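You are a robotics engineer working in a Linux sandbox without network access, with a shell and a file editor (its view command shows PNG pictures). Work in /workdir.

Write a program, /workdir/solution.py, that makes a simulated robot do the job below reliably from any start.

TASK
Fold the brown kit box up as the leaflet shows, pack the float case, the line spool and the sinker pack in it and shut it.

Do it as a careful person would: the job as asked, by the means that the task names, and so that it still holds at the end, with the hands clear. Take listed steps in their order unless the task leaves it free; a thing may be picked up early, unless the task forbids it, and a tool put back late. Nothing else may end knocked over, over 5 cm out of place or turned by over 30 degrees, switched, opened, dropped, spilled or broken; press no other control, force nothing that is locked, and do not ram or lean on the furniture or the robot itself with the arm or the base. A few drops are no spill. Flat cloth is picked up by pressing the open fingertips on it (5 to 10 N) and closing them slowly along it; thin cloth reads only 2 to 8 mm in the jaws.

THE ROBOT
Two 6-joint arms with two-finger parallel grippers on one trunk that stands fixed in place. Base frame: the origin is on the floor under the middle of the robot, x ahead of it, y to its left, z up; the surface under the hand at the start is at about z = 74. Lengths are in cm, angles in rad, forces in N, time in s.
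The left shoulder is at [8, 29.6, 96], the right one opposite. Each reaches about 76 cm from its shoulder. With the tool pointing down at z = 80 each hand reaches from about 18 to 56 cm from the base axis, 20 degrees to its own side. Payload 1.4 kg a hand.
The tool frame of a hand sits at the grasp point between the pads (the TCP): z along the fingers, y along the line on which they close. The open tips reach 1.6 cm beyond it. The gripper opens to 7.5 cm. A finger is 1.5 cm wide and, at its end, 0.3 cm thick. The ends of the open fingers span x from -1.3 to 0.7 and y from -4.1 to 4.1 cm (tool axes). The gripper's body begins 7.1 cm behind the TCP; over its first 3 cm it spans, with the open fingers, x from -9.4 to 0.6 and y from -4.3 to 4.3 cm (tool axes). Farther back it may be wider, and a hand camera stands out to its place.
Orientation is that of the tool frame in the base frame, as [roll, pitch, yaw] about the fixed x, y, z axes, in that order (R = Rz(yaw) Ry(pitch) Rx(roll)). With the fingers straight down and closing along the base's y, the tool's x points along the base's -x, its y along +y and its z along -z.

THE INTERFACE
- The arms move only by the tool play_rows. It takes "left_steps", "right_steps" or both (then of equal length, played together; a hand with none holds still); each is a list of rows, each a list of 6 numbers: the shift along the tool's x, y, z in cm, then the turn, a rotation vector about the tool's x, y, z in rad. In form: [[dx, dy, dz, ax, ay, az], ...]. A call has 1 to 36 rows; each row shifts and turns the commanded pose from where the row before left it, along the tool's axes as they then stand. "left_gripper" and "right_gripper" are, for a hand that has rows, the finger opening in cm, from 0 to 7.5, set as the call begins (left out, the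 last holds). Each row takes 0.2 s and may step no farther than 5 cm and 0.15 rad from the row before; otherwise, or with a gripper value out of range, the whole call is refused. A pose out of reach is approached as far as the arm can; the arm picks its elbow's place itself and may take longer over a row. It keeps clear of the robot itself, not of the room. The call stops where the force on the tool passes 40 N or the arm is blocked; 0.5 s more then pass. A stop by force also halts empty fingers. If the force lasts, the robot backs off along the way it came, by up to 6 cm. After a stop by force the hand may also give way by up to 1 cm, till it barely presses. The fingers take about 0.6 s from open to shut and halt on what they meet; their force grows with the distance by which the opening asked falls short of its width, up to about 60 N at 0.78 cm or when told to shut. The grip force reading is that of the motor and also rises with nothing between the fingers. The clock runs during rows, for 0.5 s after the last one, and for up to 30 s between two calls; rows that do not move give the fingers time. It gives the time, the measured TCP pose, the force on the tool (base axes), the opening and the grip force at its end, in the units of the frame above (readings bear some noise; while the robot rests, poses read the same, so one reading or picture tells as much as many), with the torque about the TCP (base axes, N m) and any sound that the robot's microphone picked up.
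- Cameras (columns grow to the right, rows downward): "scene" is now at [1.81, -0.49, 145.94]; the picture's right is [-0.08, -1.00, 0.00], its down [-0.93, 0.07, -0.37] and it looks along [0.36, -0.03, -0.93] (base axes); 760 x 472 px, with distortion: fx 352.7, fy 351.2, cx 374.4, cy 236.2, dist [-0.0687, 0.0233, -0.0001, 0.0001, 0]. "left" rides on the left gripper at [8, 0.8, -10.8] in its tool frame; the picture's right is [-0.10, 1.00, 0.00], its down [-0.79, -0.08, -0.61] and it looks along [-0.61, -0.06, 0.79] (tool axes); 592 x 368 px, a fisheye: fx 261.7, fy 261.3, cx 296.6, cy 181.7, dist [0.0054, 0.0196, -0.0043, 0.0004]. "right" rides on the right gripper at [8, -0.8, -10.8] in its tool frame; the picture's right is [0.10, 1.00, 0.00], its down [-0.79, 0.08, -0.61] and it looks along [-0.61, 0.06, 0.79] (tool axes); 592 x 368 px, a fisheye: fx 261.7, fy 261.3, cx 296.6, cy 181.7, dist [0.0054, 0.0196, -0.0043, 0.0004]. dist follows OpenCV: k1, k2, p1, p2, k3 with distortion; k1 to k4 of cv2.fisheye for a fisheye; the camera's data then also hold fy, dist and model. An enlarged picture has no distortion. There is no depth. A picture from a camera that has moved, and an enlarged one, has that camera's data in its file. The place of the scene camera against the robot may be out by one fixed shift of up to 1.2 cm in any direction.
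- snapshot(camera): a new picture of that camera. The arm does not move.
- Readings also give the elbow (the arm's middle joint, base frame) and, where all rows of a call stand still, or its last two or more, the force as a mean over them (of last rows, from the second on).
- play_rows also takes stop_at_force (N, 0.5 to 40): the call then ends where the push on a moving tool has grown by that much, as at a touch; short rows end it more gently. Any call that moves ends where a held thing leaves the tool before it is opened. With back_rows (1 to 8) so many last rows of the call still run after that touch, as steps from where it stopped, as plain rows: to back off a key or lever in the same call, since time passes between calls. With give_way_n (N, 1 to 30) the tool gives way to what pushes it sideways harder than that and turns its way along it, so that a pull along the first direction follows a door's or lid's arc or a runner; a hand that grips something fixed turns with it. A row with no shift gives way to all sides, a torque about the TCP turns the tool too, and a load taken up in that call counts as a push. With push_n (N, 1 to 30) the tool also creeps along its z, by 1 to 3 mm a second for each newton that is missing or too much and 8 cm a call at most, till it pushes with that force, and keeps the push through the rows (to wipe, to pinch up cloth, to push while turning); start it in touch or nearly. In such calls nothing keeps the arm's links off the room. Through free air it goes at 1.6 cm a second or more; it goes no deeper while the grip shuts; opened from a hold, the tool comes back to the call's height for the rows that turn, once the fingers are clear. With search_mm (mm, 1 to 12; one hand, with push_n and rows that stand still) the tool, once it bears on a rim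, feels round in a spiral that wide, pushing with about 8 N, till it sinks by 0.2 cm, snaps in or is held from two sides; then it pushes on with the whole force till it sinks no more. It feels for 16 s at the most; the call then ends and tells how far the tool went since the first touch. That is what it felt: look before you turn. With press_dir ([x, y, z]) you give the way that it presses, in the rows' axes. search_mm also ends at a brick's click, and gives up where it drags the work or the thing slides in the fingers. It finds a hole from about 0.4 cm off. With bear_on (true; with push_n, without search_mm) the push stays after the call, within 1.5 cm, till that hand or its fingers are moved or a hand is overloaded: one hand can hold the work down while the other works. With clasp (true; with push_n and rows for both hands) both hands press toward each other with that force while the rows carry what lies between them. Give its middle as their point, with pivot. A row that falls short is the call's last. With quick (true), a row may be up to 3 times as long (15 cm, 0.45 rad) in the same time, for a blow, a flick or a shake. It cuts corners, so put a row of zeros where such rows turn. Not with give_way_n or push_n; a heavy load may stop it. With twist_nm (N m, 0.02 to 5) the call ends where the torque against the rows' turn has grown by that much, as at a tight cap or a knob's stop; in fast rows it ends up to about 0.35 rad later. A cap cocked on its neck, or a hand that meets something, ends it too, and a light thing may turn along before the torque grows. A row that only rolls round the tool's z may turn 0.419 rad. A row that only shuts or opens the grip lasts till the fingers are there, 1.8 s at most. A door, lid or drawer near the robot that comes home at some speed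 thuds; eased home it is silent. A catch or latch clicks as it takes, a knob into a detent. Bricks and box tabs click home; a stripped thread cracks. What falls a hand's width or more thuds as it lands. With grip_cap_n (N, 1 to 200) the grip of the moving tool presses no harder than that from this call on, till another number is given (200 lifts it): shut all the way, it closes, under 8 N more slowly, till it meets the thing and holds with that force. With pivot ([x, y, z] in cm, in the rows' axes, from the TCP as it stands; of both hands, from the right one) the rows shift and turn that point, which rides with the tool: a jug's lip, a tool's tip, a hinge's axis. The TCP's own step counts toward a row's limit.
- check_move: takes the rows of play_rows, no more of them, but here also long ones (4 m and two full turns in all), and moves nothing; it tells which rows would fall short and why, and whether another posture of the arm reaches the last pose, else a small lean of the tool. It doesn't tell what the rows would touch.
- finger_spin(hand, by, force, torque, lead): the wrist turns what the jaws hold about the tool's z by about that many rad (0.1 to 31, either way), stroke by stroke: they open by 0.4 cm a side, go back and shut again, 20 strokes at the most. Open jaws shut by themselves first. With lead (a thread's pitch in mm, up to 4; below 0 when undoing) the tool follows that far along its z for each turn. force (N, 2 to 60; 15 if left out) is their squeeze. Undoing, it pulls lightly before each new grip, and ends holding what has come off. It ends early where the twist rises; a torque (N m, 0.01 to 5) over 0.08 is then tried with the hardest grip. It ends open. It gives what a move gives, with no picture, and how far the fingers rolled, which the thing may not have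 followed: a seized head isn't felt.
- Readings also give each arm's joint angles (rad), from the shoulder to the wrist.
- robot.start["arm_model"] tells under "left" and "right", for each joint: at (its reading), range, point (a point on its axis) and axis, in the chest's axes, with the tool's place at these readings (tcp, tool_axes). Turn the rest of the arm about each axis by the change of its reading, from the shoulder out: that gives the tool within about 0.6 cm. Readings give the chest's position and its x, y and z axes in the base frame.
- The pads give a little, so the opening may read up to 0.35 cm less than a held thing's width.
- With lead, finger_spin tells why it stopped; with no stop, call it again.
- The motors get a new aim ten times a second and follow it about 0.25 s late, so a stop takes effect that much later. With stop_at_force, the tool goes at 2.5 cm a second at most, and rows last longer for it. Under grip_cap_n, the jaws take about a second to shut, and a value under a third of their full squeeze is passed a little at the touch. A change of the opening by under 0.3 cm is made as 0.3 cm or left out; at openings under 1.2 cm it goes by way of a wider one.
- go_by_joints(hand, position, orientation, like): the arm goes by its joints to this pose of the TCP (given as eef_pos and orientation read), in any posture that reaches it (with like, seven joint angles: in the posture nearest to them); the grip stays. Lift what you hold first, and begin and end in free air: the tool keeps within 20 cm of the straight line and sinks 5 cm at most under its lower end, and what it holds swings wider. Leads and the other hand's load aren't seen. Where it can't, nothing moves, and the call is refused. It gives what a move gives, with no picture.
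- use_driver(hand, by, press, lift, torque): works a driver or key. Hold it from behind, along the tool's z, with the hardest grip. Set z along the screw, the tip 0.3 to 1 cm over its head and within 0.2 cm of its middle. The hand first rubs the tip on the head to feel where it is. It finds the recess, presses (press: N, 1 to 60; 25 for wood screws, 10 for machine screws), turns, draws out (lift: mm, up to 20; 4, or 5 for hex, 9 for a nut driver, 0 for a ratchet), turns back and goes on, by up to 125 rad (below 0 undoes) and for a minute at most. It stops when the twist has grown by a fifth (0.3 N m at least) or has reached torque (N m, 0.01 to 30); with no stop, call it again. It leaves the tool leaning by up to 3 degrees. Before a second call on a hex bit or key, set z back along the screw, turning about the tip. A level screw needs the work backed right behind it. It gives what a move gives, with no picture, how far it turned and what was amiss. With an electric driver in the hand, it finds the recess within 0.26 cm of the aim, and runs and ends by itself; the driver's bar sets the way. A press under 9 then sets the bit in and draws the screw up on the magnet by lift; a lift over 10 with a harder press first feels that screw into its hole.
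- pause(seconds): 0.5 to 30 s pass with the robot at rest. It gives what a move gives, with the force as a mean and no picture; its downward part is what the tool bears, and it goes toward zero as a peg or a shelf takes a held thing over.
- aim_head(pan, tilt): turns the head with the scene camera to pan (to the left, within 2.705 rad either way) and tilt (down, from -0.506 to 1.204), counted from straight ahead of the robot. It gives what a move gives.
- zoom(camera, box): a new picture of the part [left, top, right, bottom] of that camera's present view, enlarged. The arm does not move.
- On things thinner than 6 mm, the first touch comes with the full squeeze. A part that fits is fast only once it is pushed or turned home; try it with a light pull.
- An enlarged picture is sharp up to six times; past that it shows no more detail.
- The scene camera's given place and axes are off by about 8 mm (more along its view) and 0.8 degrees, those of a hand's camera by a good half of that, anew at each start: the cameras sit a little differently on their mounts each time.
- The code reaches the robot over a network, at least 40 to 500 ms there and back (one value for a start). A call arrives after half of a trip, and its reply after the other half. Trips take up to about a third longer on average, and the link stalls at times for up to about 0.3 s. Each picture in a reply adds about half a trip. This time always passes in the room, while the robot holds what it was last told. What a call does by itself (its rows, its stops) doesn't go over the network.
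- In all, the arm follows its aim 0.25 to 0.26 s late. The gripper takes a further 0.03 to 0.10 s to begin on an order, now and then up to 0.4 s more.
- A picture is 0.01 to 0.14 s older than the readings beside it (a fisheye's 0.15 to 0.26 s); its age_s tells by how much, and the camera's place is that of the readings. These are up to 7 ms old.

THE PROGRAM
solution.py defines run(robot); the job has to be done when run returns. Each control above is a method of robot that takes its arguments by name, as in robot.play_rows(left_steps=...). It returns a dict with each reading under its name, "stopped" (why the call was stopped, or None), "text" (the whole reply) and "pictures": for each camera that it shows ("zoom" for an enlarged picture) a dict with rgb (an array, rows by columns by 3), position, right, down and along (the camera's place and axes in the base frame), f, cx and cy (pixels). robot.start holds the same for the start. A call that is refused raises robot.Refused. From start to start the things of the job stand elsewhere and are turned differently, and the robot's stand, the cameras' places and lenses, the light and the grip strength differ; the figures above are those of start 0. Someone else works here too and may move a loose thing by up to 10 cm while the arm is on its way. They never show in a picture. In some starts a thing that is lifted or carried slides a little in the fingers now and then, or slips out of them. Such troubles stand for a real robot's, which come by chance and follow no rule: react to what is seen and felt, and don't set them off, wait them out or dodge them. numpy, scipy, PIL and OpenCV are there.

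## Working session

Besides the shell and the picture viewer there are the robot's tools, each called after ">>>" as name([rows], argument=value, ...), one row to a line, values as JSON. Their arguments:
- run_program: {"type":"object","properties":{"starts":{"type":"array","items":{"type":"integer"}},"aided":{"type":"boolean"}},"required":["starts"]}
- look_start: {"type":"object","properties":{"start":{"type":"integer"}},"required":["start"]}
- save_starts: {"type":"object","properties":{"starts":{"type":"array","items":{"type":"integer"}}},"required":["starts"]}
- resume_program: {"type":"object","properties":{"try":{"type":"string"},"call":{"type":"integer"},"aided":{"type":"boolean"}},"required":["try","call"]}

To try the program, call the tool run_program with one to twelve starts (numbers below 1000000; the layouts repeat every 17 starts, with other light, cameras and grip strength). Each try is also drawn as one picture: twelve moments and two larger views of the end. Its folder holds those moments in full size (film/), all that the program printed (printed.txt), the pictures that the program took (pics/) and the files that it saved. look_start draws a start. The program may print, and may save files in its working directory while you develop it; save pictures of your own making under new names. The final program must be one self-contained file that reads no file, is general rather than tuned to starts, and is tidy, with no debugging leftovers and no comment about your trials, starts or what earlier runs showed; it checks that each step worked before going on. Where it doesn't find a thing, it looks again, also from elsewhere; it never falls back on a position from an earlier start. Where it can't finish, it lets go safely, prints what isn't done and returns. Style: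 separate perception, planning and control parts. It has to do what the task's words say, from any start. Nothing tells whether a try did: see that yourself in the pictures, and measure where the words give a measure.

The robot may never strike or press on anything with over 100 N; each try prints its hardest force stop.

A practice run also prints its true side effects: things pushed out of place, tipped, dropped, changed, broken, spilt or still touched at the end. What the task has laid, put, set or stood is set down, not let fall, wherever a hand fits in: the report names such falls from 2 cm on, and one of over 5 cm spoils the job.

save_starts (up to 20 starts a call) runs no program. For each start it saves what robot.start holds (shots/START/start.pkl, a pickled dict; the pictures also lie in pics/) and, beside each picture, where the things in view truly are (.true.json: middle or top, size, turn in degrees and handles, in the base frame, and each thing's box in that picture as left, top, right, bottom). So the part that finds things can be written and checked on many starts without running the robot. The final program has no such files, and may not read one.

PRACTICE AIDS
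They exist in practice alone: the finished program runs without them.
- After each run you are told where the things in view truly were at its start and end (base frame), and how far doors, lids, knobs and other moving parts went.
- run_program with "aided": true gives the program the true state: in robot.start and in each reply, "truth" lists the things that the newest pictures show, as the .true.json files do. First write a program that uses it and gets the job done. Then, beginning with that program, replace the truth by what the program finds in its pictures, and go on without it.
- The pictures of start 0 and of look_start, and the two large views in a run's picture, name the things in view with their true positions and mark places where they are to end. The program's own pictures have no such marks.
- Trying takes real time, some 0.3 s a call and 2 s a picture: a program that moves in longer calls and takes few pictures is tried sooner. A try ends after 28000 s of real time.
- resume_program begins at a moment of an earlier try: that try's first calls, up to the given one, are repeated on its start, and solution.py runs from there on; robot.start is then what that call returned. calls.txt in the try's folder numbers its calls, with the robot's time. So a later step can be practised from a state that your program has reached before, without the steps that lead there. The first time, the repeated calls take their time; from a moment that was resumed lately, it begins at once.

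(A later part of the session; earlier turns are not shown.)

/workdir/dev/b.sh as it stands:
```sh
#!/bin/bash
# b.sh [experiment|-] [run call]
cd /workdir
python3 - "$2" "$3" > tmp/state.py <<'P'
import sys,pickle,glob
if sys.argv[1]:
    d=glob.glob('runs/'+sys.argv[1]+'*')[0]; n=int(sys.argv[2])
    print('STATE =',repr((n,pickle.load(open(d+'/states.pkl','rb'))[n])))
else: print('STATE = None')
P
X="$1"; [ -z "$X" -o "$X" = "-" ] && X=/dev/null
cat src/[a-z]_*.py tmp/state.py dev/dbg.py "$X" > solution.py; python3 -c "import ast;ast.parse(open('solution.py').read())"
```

>>> resume_program(try="074_start21", call=195, aided=true)

```text
start 21: the program ran to its end; ended at 435 s after 51 calls; force stops 0; side effects: kit box front is still touched; kit box inner is still touched; picture: runs/076_start21/film.png
truly, at the start (base frame, cm): brown kit box middle [51.6, 6.1, 74.1], turned -171.0 degrees; float case middle [54.2, 30.9, 74.9], turned -3.0 degrees; brown kit box inside top [51.6, 5.9, 74.3], turned -171.0 degrees; line spool middle [65.9, 33.4, 74.8], turned -83.0 degrees; sinker pack middle [55.4, -36.7, 74.9], turned -61.0 degrees; brown kit box right front ear middle [38.8, 14.9, 74.1], turned to -0.0 degrees (shut 90.0, open 0.0); brown kit box right back ear middle [42.3, -6.3, 74.1], turned to 0.0 degrees (shut 90.0, open 0.0); brown kit box inner wall middle [49.0, 22.3, 74.1], turned to -0.0 degrees (shut 90.0, open 0.0); brown kit box wall top middle [49.4, 19.5, 74.1], turned to -0.0 degrees (shut 90.0, open 0.0); brown kit box right lid wing middle [45.0, -16.6, 74.1], turned to 0.0 degrees (shut 90.0, open 0.0); brown kit box front wall middle [49.9, 16.6, 74.1], turned to -0.0 degrees (shut 90.0, open 0.0); brown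 kit box right side middle [40.5, 4.2, 74.1], turned to 0.0 degrees (shut 90.0, open 0.0); brown kit box back wall middle [53.3, -4.5, 74.1], turned to -0.0 degrees (shut 90.0, open 0.0); brown kit box lid middle [55.0, -14.6, 74.1], turned to 0.0 degrees (shut 90.0, open 0.0); brown kit box left front ear middle [60.9, 18.5, 74.1], turned to -0.0 degrees (shut 90.0, open 0.0); brown kit box lid flap middle [56.5, -24.2, 74.1], turned to 0.0 degrees (shut 90.0, open 0.0)
truly, at the end (base frame, cm): brown kit box middle [44.2, -3.0, 74.2], turned 165.0 degrees; float case middle [54.2, 30.9, 74.9], turned -3.0 degrees; brown kit box inside top [44.2, -3.2, 74.3], turned 165.0 degrees; line spool middle [65.9, 33.4, 74.8], turned -83.0 degrees; sinker pack middle [55.4, -36.7, 74.9], turned -61.0 degrees; brown kit box inner wall middle [46.2, 4.2, 76.8], turned to 100.0 degrees (shut 90.0, open 0.0); brown kit box wall top middle [46.3, 4.5, 79.3], turned to 80.5 degrees (shut 90.0, open 0.0); brown kit box front wall middle [46.4, 4.9, 76.7], turned to 89.8 degrees (shut 90.0, open 0.0); brown kit box right front ear middle [40.9, 6.0, 76.6], turned to 89.6 degrees (shut 90.0, open 0.0); brown kit box right back ear middle [36.7, -8.9, 76.6], turned to 92.1 degrees (shut 90.0, open 0.0); brown kit box left front ear middle [51.9, 3.0, 76.8], turned to 89.6 degrees (shut 90.0, open 0.0); brown kit box right side middle [36.0, -0.8, 76.7], turned to 91.5 degrees (shut 90.0, open 0.0); brown kit box back wall middle [41.4, -13.4, 74.1], turned to -0.0 degrees (shut 90.0, open 0.0); brown kit box left side middle [52.6, -5.3, 76.7], turned to 88.7 degrees (shut 90.0, open 0.0); brown kit box right lid wing middle [28.9, -20.6, 76.2], turned to 1.3 degrees (shut 90.0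, open 0.0); brown kit box left back ear middle [47.9, -12.0, 76.8], turned to 91.9 degrees (shut 90.0, open 0.0)
truly, parts that move: brown kit box right front ear turns from 90 (shut) to 0 (open) degrees: -0 at the start, -6.7 to 143.1 on the way, 89.6 at the end; brown kit box right back ear turns from 90 (shut) to 0 (open) degrees: 0 at the start, -6.8 to 155.9 on the way, 92.1 at the end; brown kit box inner wall turns from 90 (shut) to 0 (open) degrees: -0 at the start, -0 to 110.1 on the way, 100 at the end; brown kit box wall top turns from 90 (shut) to 0 (open) degrees: -0 at the start, -0 to 97.8 on the way, 80.5 at the end; brown kit box right lid wing turns from 90 (shut) to 0 (open) degrees: 0 at the start, 0 to 7.6 on the way, 1.3 at the end; brown kit box front wall turns from 90 (shut) to 0 (open) degrees: -0 at the start, -0.7 to 90.5 on the way, 89.8 at the end; brown kit box right side turns from 90 (shut) to 0 (open) degrees: 0 at the start, 0 to 139.3 on the way, 91.5 at the end; brown kit box back wall turns from 90 (shut) to 0 (open) degrees: -0 at the start, -2.6 to 4.2 on the way, -0 at the end
```

```bash
cd /workdir; sed -n '15,52p' runs/076_start21/log.txt | cut -c1-120
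```

```text
  #210 383s l3[2.2 -7.9 2.5] F[1 -5 -10] w2.1/5 T=97 I=55 s-=90 fe-=90 B[44.1 -2.9]165
  #211 384s l3[2.3 -7.3 2.3] F[0 2 -13] w2.2/6 
  #212 385s l3[2.2 -7.8 2.1] F[2 -6 -13] w2.2/7 I=56
  #213 386s l3[2.3 -7.3 2.1] F[2 2 -13] w2.2/8 
  #214 388s l3[2.7 -6.9 1.1] F[-1 2 -2] w2.5/3 I=61
  #215 390s l3[2.7 -6.8 0.7] F[0 2 -5] w2.5/5 I=62
  #217 396s l3[2.9 -6.5 0.1] F[-2 3 -4] w3.1/7 T=96 I=59
  #218 398s l3[2.8 -7.4 0.4] F[4 -3 -1] w2.3/11 T=85 I=79 s-=89 B[44.1 -3.0]164
  #219 398s l1[2.8 -8.0 0.4] F[-1 -1 2] w0.8/60 T=70 I=110
  #220 400s l1[2.9 -7.9 0.3] F[-2 0 3] w0.9/13 
  #221 401s l3[2.9 -7.8 -0.0] F[-0 1 -12] w0.9/13 
  #222 402s l3[2.9 -7.8 -0.1] F[1 0 -18] w0.9/13 
  #223 403s l2[2.8 -7.8 0.2] F[2 1 -2] w0.9/13 
  #224 406s l8[2.6 -7.5 3.2] F[-1 -0 -3] w2.9/18 F=86 T=67 I=70 s-=88 B[44.2 -3.0]164
  #225 407s l3[2.7 -7.7 2.7] F[-2 1 -14] w2.9/16 
  #226 408s l3[2.7 -7.7 2.5] F[-1 -1 -22] w2.9/17 T=68
  #227 409s l3[2.7 -7.8 2.3] F[-4 -1 -28] w2.9/18 T=71 s-=88
  #228 411s l4[2.7 -7.3 3.1] F[-1 1 -4] w2.9/16 
  #229 413s l7[2.4 -6.5 0.2] F[3 2 -2] w3.4/4 I=80
  #230 414s l3[2.3 -7.2 0.3] F[1 -1 0] w2.3/0 F=89 I=93 B[44.3 -2.9]164
!! 230 stopped in row 3 (left hand): the held thing left the tool; the commanded pose is now the measured one [1 -1 0] [
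  #231 416s r5[9.1 2.8 2.3] F[0 1 -20] w0.2/60 T=73 I=94 B[44.2 -3.0]165
  #232 417s l1[2.5 -7.5 1.1] F[3 -3 1] w2.0/1 
  #233 418s l1[2.6 -7.9 1.1] F[-0 0 0] w0.8/60 F=90 T=71 I=110
  #234 419s l1[2.6 -7.9 1.1] F[-3 1 -0] w0.9/13 
  #235 420s l3[2.5 -7.9 0.7] F[1 -0 -10] w0.9/14 T=75 I=105
  #236 422s l3[2.5 -8.0 0.3] F[0 1 -11] w0.9/10 T=78 I=102
  #237 423s l2[2.5 -7.9 0.6] F[2 -0 -0] w0.9/10 
  #238 425s l8[2.3 -7.5 4.3] F[0 1 -0] w2.7/0 I=101
  #239 426s l3[2.5 -7.7 2.9] F[-2 -1 -9] w2.8/6 T=80 I=99 heard: click, click
  #240 427s l2[2.4 -7.5 3.4] F[2 1 2] w2.8/3 
  #241 428s l1[2.5 -7.5 3.4] F[0 -0 -0] w2.8/4 
  #242 430s l7[0.5 -7.8 2.3] F[-4 1 -0] w3.0/0 
  #243 431s l1[0.4 -7.8 2.4] F[-1 -1 -0] w0.9/61 I=100
  #244 433s r3[8.5 2.3 3.0] F[-0 -1 -2] w0.2/60 
  #245 434s r1[9.3 2.9 2.5] F[-1 -1 -0] w4.0/0 
  #246 435s r3[9.4 6.5 5.3] F[-1 1 0] w4.0/0 
== 11 fold the back wall #246 435s (44.0,-3.0,165) F=90 T=80 I=100 L=14 fl=20 s+=92 w+=1 fe+=90 be+=92 s-=89 fe-=90 be-=
```

```bash
cd /workdir; cat src/a_geom.py src/g_eyes.py; sed -n 1,58p src/c_vision.py; sed -n 135,366p src/c_vision.py
```

```text
import contextlib
import copy
import functools
import heapq
import itertools
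import re

import cv2
import numpy as np
from scipy.ndimage import binary_fill_holes
from scipy.optimize import least_squares
from scipy.sparse.csgraph import dijkstra
from scipy.spatial.transform import Rotation

# ======================================================================================
# Geometry helpers.  A pose is a pair (position, rotation matrix); lengths are in cm.
# ======================================================================================

HANDS = ("left", "right")
UP = np.array([0.0, 0.0, 1.0])
TABLE_Z = 74.0


class Trouble(Exception):
    """A step could not be done or did not have its effect."""


class NoWay(Trouble):
    """The hands cannot get at a thing where it stands."""


def other(hand):
    return "right" if hand == "left" else "left"


def vec(*values):
    return np.array(values, float)


def cross(a, b):
    return vec(a[1] * b[2] - a[2] * b[1], a[2] * b[0] - a[0] * b[2], a[0] * b[1] - a[1] * b[0])


def unit(v):
    return np.asarray(v, float) / np.linalg.norm(v)


def sind(degrees):
    return np.sin(np.radians(degrees))


def cosd(degrees):
    return np.cos(np.radians(degrees))


def rot(w):
    """Rotation matrix of a rotation vector."""
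    return cv2.Rodrigues(np.asarray(w, float))[0]


def turn(axis, degrees):
    return rot(unit(axis) * np.radians(degrees))


def rotvec(R):
    return Rotation.from_matrix(R).as_rotvec()


def frame(z, x):
    """Rotation whose z axis is `z` and whose x axis is as near to `x` as can be."""
    z = unit(z)
    x = unit(np.asarray(x, float) - z * (z @ x))
    return np.array([x, cross(z, x), z]).T


def straight(a, b, step=3.0, angle=0.12, rows=1):
    """Evenly spaced poses from `a` (left out) to `b`."""
    w = rotvec(a[1].T @ b[1])
    n = max(rows, int(np.ceil(max(np.linalg.norm(b[0] - a[0]) / step, np.linalg.norm(w) / angle))))
    return [(a[0] + (b[0] - a[0]) * i / n, a[1] @ rot(w * i / n)) for i in range(1, n + 1)]


def apart(a, b):
    """How unlike two poses are: their distance, and 1 cm for each 6 degrees between them."""
    return np.linalg.norm(a[0] - b[0]) + 10 * np.linalg.norm(rotvec(a[1].T @ b[1]))


def tool_at(point, R, on_tool=(0.0, 0.0, 1.6)):
    """Tool pose that brings the tool's point `on_tool` (default: the fingertips) to `point`."""
    return np.asarray(point, float) - R @ np.asarray(on_tool, float), R


def shifted(pose, by):
    return pose[0] + by, pose[1]


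def carried(pose, before, after):
    """A pose, changed as much as `after` differs from `before`."""
    return pose[0] + after[0] - before[0], after[1] @ before[1].T @ pose[1]


def backed(pose, distance):
    return pose[0] - distance * pose[1][:, 2], pose[1]



class Eyes:
    """Takes pictures, and corrects their cameras by the calibration."""

    def __init__(self, arms):
        self.arms, self.scene_error, self.casts, self.wide = arms, (np.zeros(3), np.eye(3)), {}, None

    def corrected(self, camera, picture):
        arms, view = self.arms, View(picture, self.casts.get(camera))
        self.casts[camera] = view.cast
        return view.moved(*(self.scene_error if camera == "scene"
                            else arms.calibration[camera].view(arms.reading(camera), arms.joints(camera))))

    def view(self, camera):
        view = self.corrected(camera, self.arms.robot.snapshot(camera=camera)["pictures"][camera])
        if camera == "scene":
            self.wide = view
        return view

    def close_view(self, points, margin):
        """The scene camera's view of some points and a margin round them, enlarged."""
        pixels = self.wide.pixels(np.vstack([points + margin * vec(x, y, 0) for x in (-1, 1) for y in (-1, 1)]))
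        size = np.array(self.wide.hue.shape[::-1])
        low = np.clip(pixels.min(0), 0, size - 100)
        part = [int(value) for value in (*low, *np.clip(pixels.max(0), low + 100, size))]
        return self.corrected("scene", self.arms.robot.zoom(camera="scene", box=part)["pictures"]["zoom"])

    def correct_scene(self, view, true):
        """Take it that the scene camera, which was believed to be at `view`, is at `true`."""
        R = true.axes @ np.linalg.inv(view.axes)
        self.scene_error = true.eye + R @ (self.scene_error[0] - view.eye), R @ self.scene_error[1]


# ======================================================================================
# The things to pack, and the table
# ======================================================================================

class Item:
    """A thing to pack, lying flat."""

    SIZES = {"float case": (12.5, 4.2, 1.8), "line spool": (5.4, 5.4, 1.7), "sinker pack": (5.8, 4.4, 1.8)}

    def __init__(self, name, x, y, yaw, floor=0.0):
        self.name, self.size, self.yaw = name, vec(*self.SIZES[name]), yaw
        self.centre, self.R = vec(x, y, TABLE_Z + floor + self.size[2] / 2), turn(UP, yaw)

    def outline(self):
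        grid = np.array(list(itertools.product(np.linspace(-0.5, 0.5, 5), (-0.5, 0.5), (-0.5, 0.5))))
        return self.centre + (grid * self.size) @ self.R.T

    def distance(self, points):
        return np.linalg.norm(np.maximum(abs((points - self.centre) @ self.R) - self.size / 2, 0), axis=-1)

    def matches(self, item):
        """Whether two sightings show it at the same place."""
        return np.linalg.norm(self.centre - item.centre) < 2 and (self.name == "line spool" or cosd(self.yaw - item.yaw) > 0.95)


class Grid:
    """Cells on a level plane, in rows along x and columns along y."""

    def __init__(self, low, high, z, density):
        self.low, self.density = vec(*low[:2]), density
        x, y = np.meshgrid(*(np.arange(a, b, 1 / density) for a, b in zip(low[:2], high[:2])), indexing="ij")
        self.points, self.shape = np.stack([x, y, np.full(x.shape, z)], -1), x.shape

    def cells(self, points):
        return (points[..., :2] - self.low) * self.density

    def read(self, values, points):
        row, column = np.clip(np.rint(self.cells(points)), 0, np.subtract(self.shape, 1)).astype(int).T
        return values[row, column].T

    def cover(self, solids, eye):
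        """The cells that convex solids, each given by its corners, hide from an eye."""
        mask = np.zeros(self.shape, np.uint8)
        for corners in solids:
            shadow = eye + (corners - eye) * ((self.points[0, 0, 2] - eye[2]) / np.minimum(corners[:, 2:] - eye[2], -1))
            cv2.fillConvexPoly(mask, cv2.convexHull(np.rint(8 * self.cells(shadow)[:, ::-1]).astype(np.int32)), 1, shift=3)
        return mask > 0

    def depth(self, mask):
        """How far each cell lies inside a mask."""
        return cv2.distanceTransform(mask.astype(np.uint8), cv2.DIST_L2, 5) / self.density


MAP = Grid((10, -80), (100, 80), TABLE_Z, 2)


    count, labels, sizes, _ = cv2.connectedComponentsWithStats((MAP.depth(seen) > 1.2).astype(np.uint8))
    if count < 2 or sizes[1:, 4].max() < 1000 * MAP.density ** 2:
        raise Trouble("the table is not in view")
    return binary_fill_holes(MAP.depth(labels != 1 + sizes[1:, 4].argmax()) < 1.3)


# ======================================================================================
# Perception: the box, by its outline against the table
# ======================================================================================

def _rims(spacing=0.5):
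    """Points along the rims of both faces of each panel: panel's number, point, direction."""
    rows = []
    for i, (*_, outline) in enumerate(PANELS.values()):
        for a, b in zip(outline, np.roll(outline, -1, 0)):
            length = np.linalg.norm(b - a)
            if length > 0.9:
                rows += [(i, *(a + (b - a) * t / length), z, *((b - a) / length), 0)
                         for t in np.linspace(0.3, length - 0.3, int(length / spacing)) for z in (0, CARD)]
    rows = np.array(rows)
    return rows[:, 0].astype(int), rows[:, 1:4], rows[:, 4:]


def _hangs_on(name, crease):
    return name == crease or name is not None and _hangs_on(PANELS[name][0], crease)


RIM_PANEL, RIM_POINT, RIM_WAY = _rims()
HANGS_ON = np.array([[_hangs_on(name, crease) for crease in CREASES] for name in PANELS])


def hidden(box, eye, targets):
    """Which of the rays from `eye` through `targets` meet the box."""
    met = np.zeros(len(targets), bool)
    for name, (shift, R) in box.placements.items():
        normals, offsets = SOLIDS[name]
        rate = (R @ normals.T).T @ (targets - eye).T + 1e-12
        reach = (offsets - normals @ (R.T @ (eye - shift)))[:, None] / rate
        met |= np.where(rate < 0, reach, 0).max(0) < np.where(rate > 0, reach, np.inf).min(0)
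    return met


def silhouette(box, eye):
    """The rim points that stand against the background: their panels, places and outward directions."""
    shifts, turns = (np.array(part)[RIM_PANEL] for part in zip(*box.placements.values()))
    points = shifts + np.einsum("nij,nj->ni", turns, RIM_POINT)
    across = np.cross(np.einsum("nij,nj->ni", turns, RIM_WAY), points - eye)
    across /= np.linalg.norm(across, axis=1)[:, None] + 1e-9
    one, two = (hidden(box, eye, points + s * 0.04 * across) for s in (1, -1))
    panels, points, across = (part[one != two] for part in (RIM_PANEL, points, across * np.where(one, -1, 1)[:, None]))
    free = ~hidden(box, eye, points + 0.35 * across)
    return panels[free], points[free], across[free]


def find_edges(view, points, across, reach):
    """How far outward of each point card gives way to table in the picture; NaN where it does not."""
    pixel = 0.05 / (np.linalg.norm(view.pixels(points + 0.05 * across) - view.pixels(points), axis=1) + 1e-6)
    step, index = np.maximum(0.6 * pixel, reach / 20), np.arange(-24, 25)
    line = points[:, None] + (step[:, None] * index)[..., None] * across[:, None]
    (table, card), (redness,) = view.colours(line), view.read(line, view.redness)
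    drop = np.nan_to_num(redness[:, 2:-6] - redness[:, 6:-2])
    nearness = np.exp(-0.5 * (step[:, None] * index[4:-4] / (reach / 2 + 2 * pixel[:, None])) ** 2)
    score = card[:, :-8] * table[:, 8:] * drop * nearness
    row, best = np.arange(len(points)), score.argmax(1)
    for _ in range(2):
        best = np.clip(best, 1, drop.shape[1] - 2)
        best += (drop[row, best + 1] > drop[row, best]).astype(int) - (drop[row, best - 1] > drop[row, best])
    best = np.clip(best, 1, drop.shape[1] - 2)
    a, b, c = (drop[row, best + i] for i in (-1, 0, 1))
    found = index[4:-4][best] + np.clip((a - c) / (a - 2 * b + c - 1e-6), -1, 1) / 2
    return np.where(score.max(1) > 2, found * step, np.nan)


def levers(box, panels, points, ways):
    """How far points of panels move along `ways` for a shift and a turn of the box and for a turn of each crease."""
    hinges = np.array([box.on_panel(name, *PANELS[name][1]) for name in CREASES])
    moments = np.cross(points, ways) @ box.hinge_axes().T + ways @ np.cross(hinges, box.hinge_axes()).T
    return np.hstack([ways, np.cross(points - box.origin, ways), HANGS_ON[panels] * moments])


def grip_rows(box, grip, pose):
    """Weighted equations that bring the gripped spot of a panel between the jaws."""
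    (p, R), panel = grip.pose(box), list(PANELS).index(grip.panel)
    turning = np.hstack([np.zeros((3, 3)), np.eye(3), HANGS_ON[panel] * box.hinge_axes().T])
    rows = np.vstack([levers(box, [panel] * 3, np.tile(p, (3, 1)), R.T), turning])
    weights = 1 / vec(0.5, 0.2, 0.5, 0.07, 0.07, 0.07)
    return rows * weights[:, None], np.r_[(pose[0] - p) @ R, rotvec(pose[1] @ R.T)] * weights


def fit_box(views, box, doubt, holds=(), reach=4.0):
    """Fit the box, and the cameras, to the outlines in some pictures.

    `views` are (view, its camera's doubt in cm, and in degrees); `doubt` is that of the box's shift, its turn and its
    creases, in cm and degrees; `holds` are (grip, tool pose).  Returns the box, the views and how many points fit."""
    sigma = np.r_[doubt, np.repeat([view[1:] for view in views], 3)]
    sigma[np.r_[[False] * 3, [True] * (3 + len(CREASES)), np.tile(np.repeat([False, True], 3), len(views))]] *= np.pi / 180
    views, own, total = [view[0] for view in views], len(doubt), np.zeros(len(sigma))
    for reach in np.geomspace(reach, 0.3, 7):
        rows, gaps = [np.zeros((0, len(sigma)))], [[]]
        for i, view in enumerate(views):
            panels, points, across = silhouette(box, view.eye)
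            offsets = find_edges(view, points, across, reach) if len(points) else np.zeros(0)
            panels, points, across, offsets = (part[np.isfinite(offsets)] for part in (panels, points, across, offsets))
            block = np.zeros((len(points), len(sigma)))
            block[:, :own] = levers(box, panels, points, across)
            block[:, own + 6 * i:own + 6 * i + 6] = -np.hstack([across, np.cross(points - view.eye, across)])
            rows, gaps = rows + [block], gaps + [offsets]
        rows, gaps, step = np.vstack(rows), np.concatenate(gaps), 0 * total
        normal, pull = np.diag(sigma ** -2), -total / sigma ** 2
        for grip, pose in holds:
            held, misses = grip_rows(box, grip, pose)
            normal[:own, :own] += held.T @ held
            pull[:own] += held.T @ misses
        for scale in (reach, reach / 2, reach / 4, reach / 4):
            weights = 1 / (1 + ((gaps - rows @ step) / scale) ** 2) / (0.7 * reach) ** 2
            step = np.linalg.solve(normal + (rows.T * weights) @ rows, pull + (rows.T * weights) @ gaps)
        total += step
        box = box.moved(step[:3], rot(step[3:6])).folded(
            {name: box.angles[name] + np.degrees(by) for name, by in zip(CREASES, step[6:own])})
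        views = [view.moved(view.eye + by[:3] - rot(by[3:]) @ view.eye, rot(by[3:]))
                 for view, by in zip(views, step[own:].reshape(-1, 6))]
    return box, views, int((abs(gaps - rows @ step) < 0.15).sum())


class Evidence:
    """What a picture tells of the cells of the table top: +1 where it shows card, -1 where it shows the table."""

    def __init__(self, view, top):
        table, card = view.colours(MAP.points)
        self.eye, self.cells = view.eye, (card & top).astype(np.float32) - table

    def misfit(self, box):
        """The area on which the picture plainly differs from the box."""
        cover = MAP.cover(box.solids(), self.eye)
        wrong = np.where(cover, self.cells < 0, self.cells > 0).astype(np.uint8)
        return cv2.morphologyEx(wrong, cv2.MORPH_OPEN, np.ones((3, 3))).sum() / MAP.density ** 2

    def place(self, box, turns, radius):
        """The box, turned and shifted on the table to where it fits best."""
        pad, options = int(radius * MAP.density), []
        cells = np.pad(self.cells, pad)
        for degrees in turns:
            turned = box.moved(R=turn(UP, degrees))
            scores = correlate(cells, MAP.cover(turned.solids(), self.eye))
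            _, score, _, (column, row) = cv2.minMaxLoc(scores)
            options.append((score - abs(degrees) / 2, turned.moved(vec(row - pad, column - pad, 0) / MAP.density)))
        return max(options, key=lambda option: option[0])[1]

    def bend(self, box, doubts):
        """The box with each crease in turn at the angle that fits best."""
        for name, doubt in doubts.items():
            options = [(self.cells[MAP.cover(box.folded({name: angle}).solids(), self.eye)].sum()
                        - abs(angle - box.angles[name]) * 10 / doubt, angle) for angle in (box.angles[name], *range(0, 111, 10))]
            box = box.folded({name: max(options)[1]})
        return box


def follow_box(views, top, box, doubt, holds, tolerance):
    """Fit the box from where it was believed to be; if that leaves a misfit in the first view, search for it there."""
    evidence, best = Evidence(views[0][0], top), fit_box(views, box, doubt, holds)[0]
    unsure = {name: value for name, value in zip(CREASES, doubt[6:]) if value > 5}
    for _ in range(2):
        if evidence.misfit(best) > tolerance:
            box = evidence.bend(evidence.place(box, range(-42, 43, 6), 14), unsure)
            best = min(best, fit_box(views, box, doubt, holds, 2.5)[0], key=evidence.misfit)
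    if evidence.misfit(best) > 4 * tolerance:
        raise Trouble("the box does not look as it should")
    return best


# ======================================================================================
# Perception: the things to pack, by the colours of their tops
# ======================================================================================

def item_pattern(name, yaw, eye, density):
    """The (lightness, redness, blueness) of an item as a small map, and its mask; `eye` is counted from the middle of its top."""
    length, width, height = Item.SIZES[name]
    half = np.ceil((np.hypot(length, width) / 2 + 0.5) * density) / density
    cells, white = Grid((-half, -half), (half + 0.01, half + 0.01), 0, density).points, (0.95, 0.25, 0.3)

    def seen(depth):
        return ((cells + (cells - eye) * depth / eye[2]) @ turn(UP, yaw))[..., :2]

    def patch(length, width, u=0.0, v=0.0, depth=0.0):
        return (abs(seen(depth) - (u, v)) < (length / 2, width / 2)).all(2)

    if name == "float case":
        parts = [(patch(length, width), (0.2, 0.1, 0.1)), (patch(length - 0.4, width - 0.4, depth=height - 0.2), (-0.5, 0.15, 0.55)),
                 *((patch(3.7, 1.2, -3.4, v, 0.7), (0.9, 0.3, -0.7)) for v in (-0.9, 0.9)), (patch(5.1, 3.7, 3.3), white)]
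    elif name == "line spool":
        top, foot = (np.linalg.norm(seen(depth), axis=2) for depth in (0, height))
        parts = [(top < 3.2, (-0.1, 0, 0)), (foot < length / 2, (-0.9, 0.05, -0.4)), (top < length / 2, (-0.5, 0.15, -0.05)),
                 (top < 2.25, (0.95, 0.3, -0.3))]
    else:
        parts = [(patch(length, width), (-0.9, 1.4, 0.1)), (patch(4.7, 3.2), white)]
    pattern = np.zeros(cells.shape, np.float32)
    for where, colour in parts:
        pattern[where] = colour
    return cv2.GaussianBlur(pattern, (0, 0), 0.15 * density), pattern.any(2).astype(np.float32)


def correlate(image, pattern):
    return cv2.matchTemplate(image.astype(np.float32), pattern.astype(np.float32), cv2.TM_CCORR)


def find_item(view, vacant, name, near, radius, yaws, density=3):
    """How well an item fits the picture (1 at best, 0 for bare table) at its best place round `near`, and the item there.

    `vacant(points)` tells where the item's middle can be."""
    length, _, height = Item.SIZES[name]
    span = radius + length / 2 + 2
    grid = Grid(vec(*near[:2]) - span, vec(*near[:2]) + span, TABLE_Z + height, density)
    light, hue, blue = map(np.nan_to_num, view.read(grid.points, view.light, view.hue, view.blue))
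    light, hue, blue = (cv2.GaussianBlur(part, (0, 0), 0.12 * density)
                        for part in (np.maximum(light - 4, -0.7) / 0.35, np.clip(hue / 2, -0.3, 1.5), np.clip(blue, -1, 1)))
    tints, taken, found = np.dstack([hue, blue]), ~vacant(grid.points), []
    for yaw in [0] if name == "line spool" else yaws:
        pattern, mask = item_pattern(name, yaw, view.eye - grid.points.mean((0, 1)), density)
        shades, tint = (pattern[..., 0] - np.average(pattern[..., 0], weights=mask)) * mask, pattern[..., 1:] * mask[..., None]
        spread = correlate(light ** 2, mask) - correlate(light, mask) ** 2 / mask.sum() + 0.1 * mask.sum()
        by_shade = correlate(light, shades) / np.sqrt(spread * (shades ** 2).sum())
        by_tint = correlate(tints, tint) / np.sqrt(correlate(hue ** 2 + blue ** 2 + 0.005, mask) * (tint ** 2).sum())
        inner = (slice(len(mask) // 2, -(len(mask) // 2)),) * 2
        _, score, _, (column, row) = cv2.minMaxLoc(by_shade * (1 + by_tint) / 2 - taken[inner])
        found.append((score, Item(name, *grid.points[inner][row, column, :2], yaw)))
    return max(found, key=lambda pair: pair[0])


def search_item(view, vacant, name, table):
    """The same for the whole table."""
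    return max((find_item(view, vacant, name, ((table.edge + table.back) / 2, y), 25, range(0, 360, 15)) for y in (-42, 0, 42)),
               key=lambda pair: pair[0])
```

```bash
cd /workdir; dev/b.sh -; grep -c . solution.py
```

```text
2168
```

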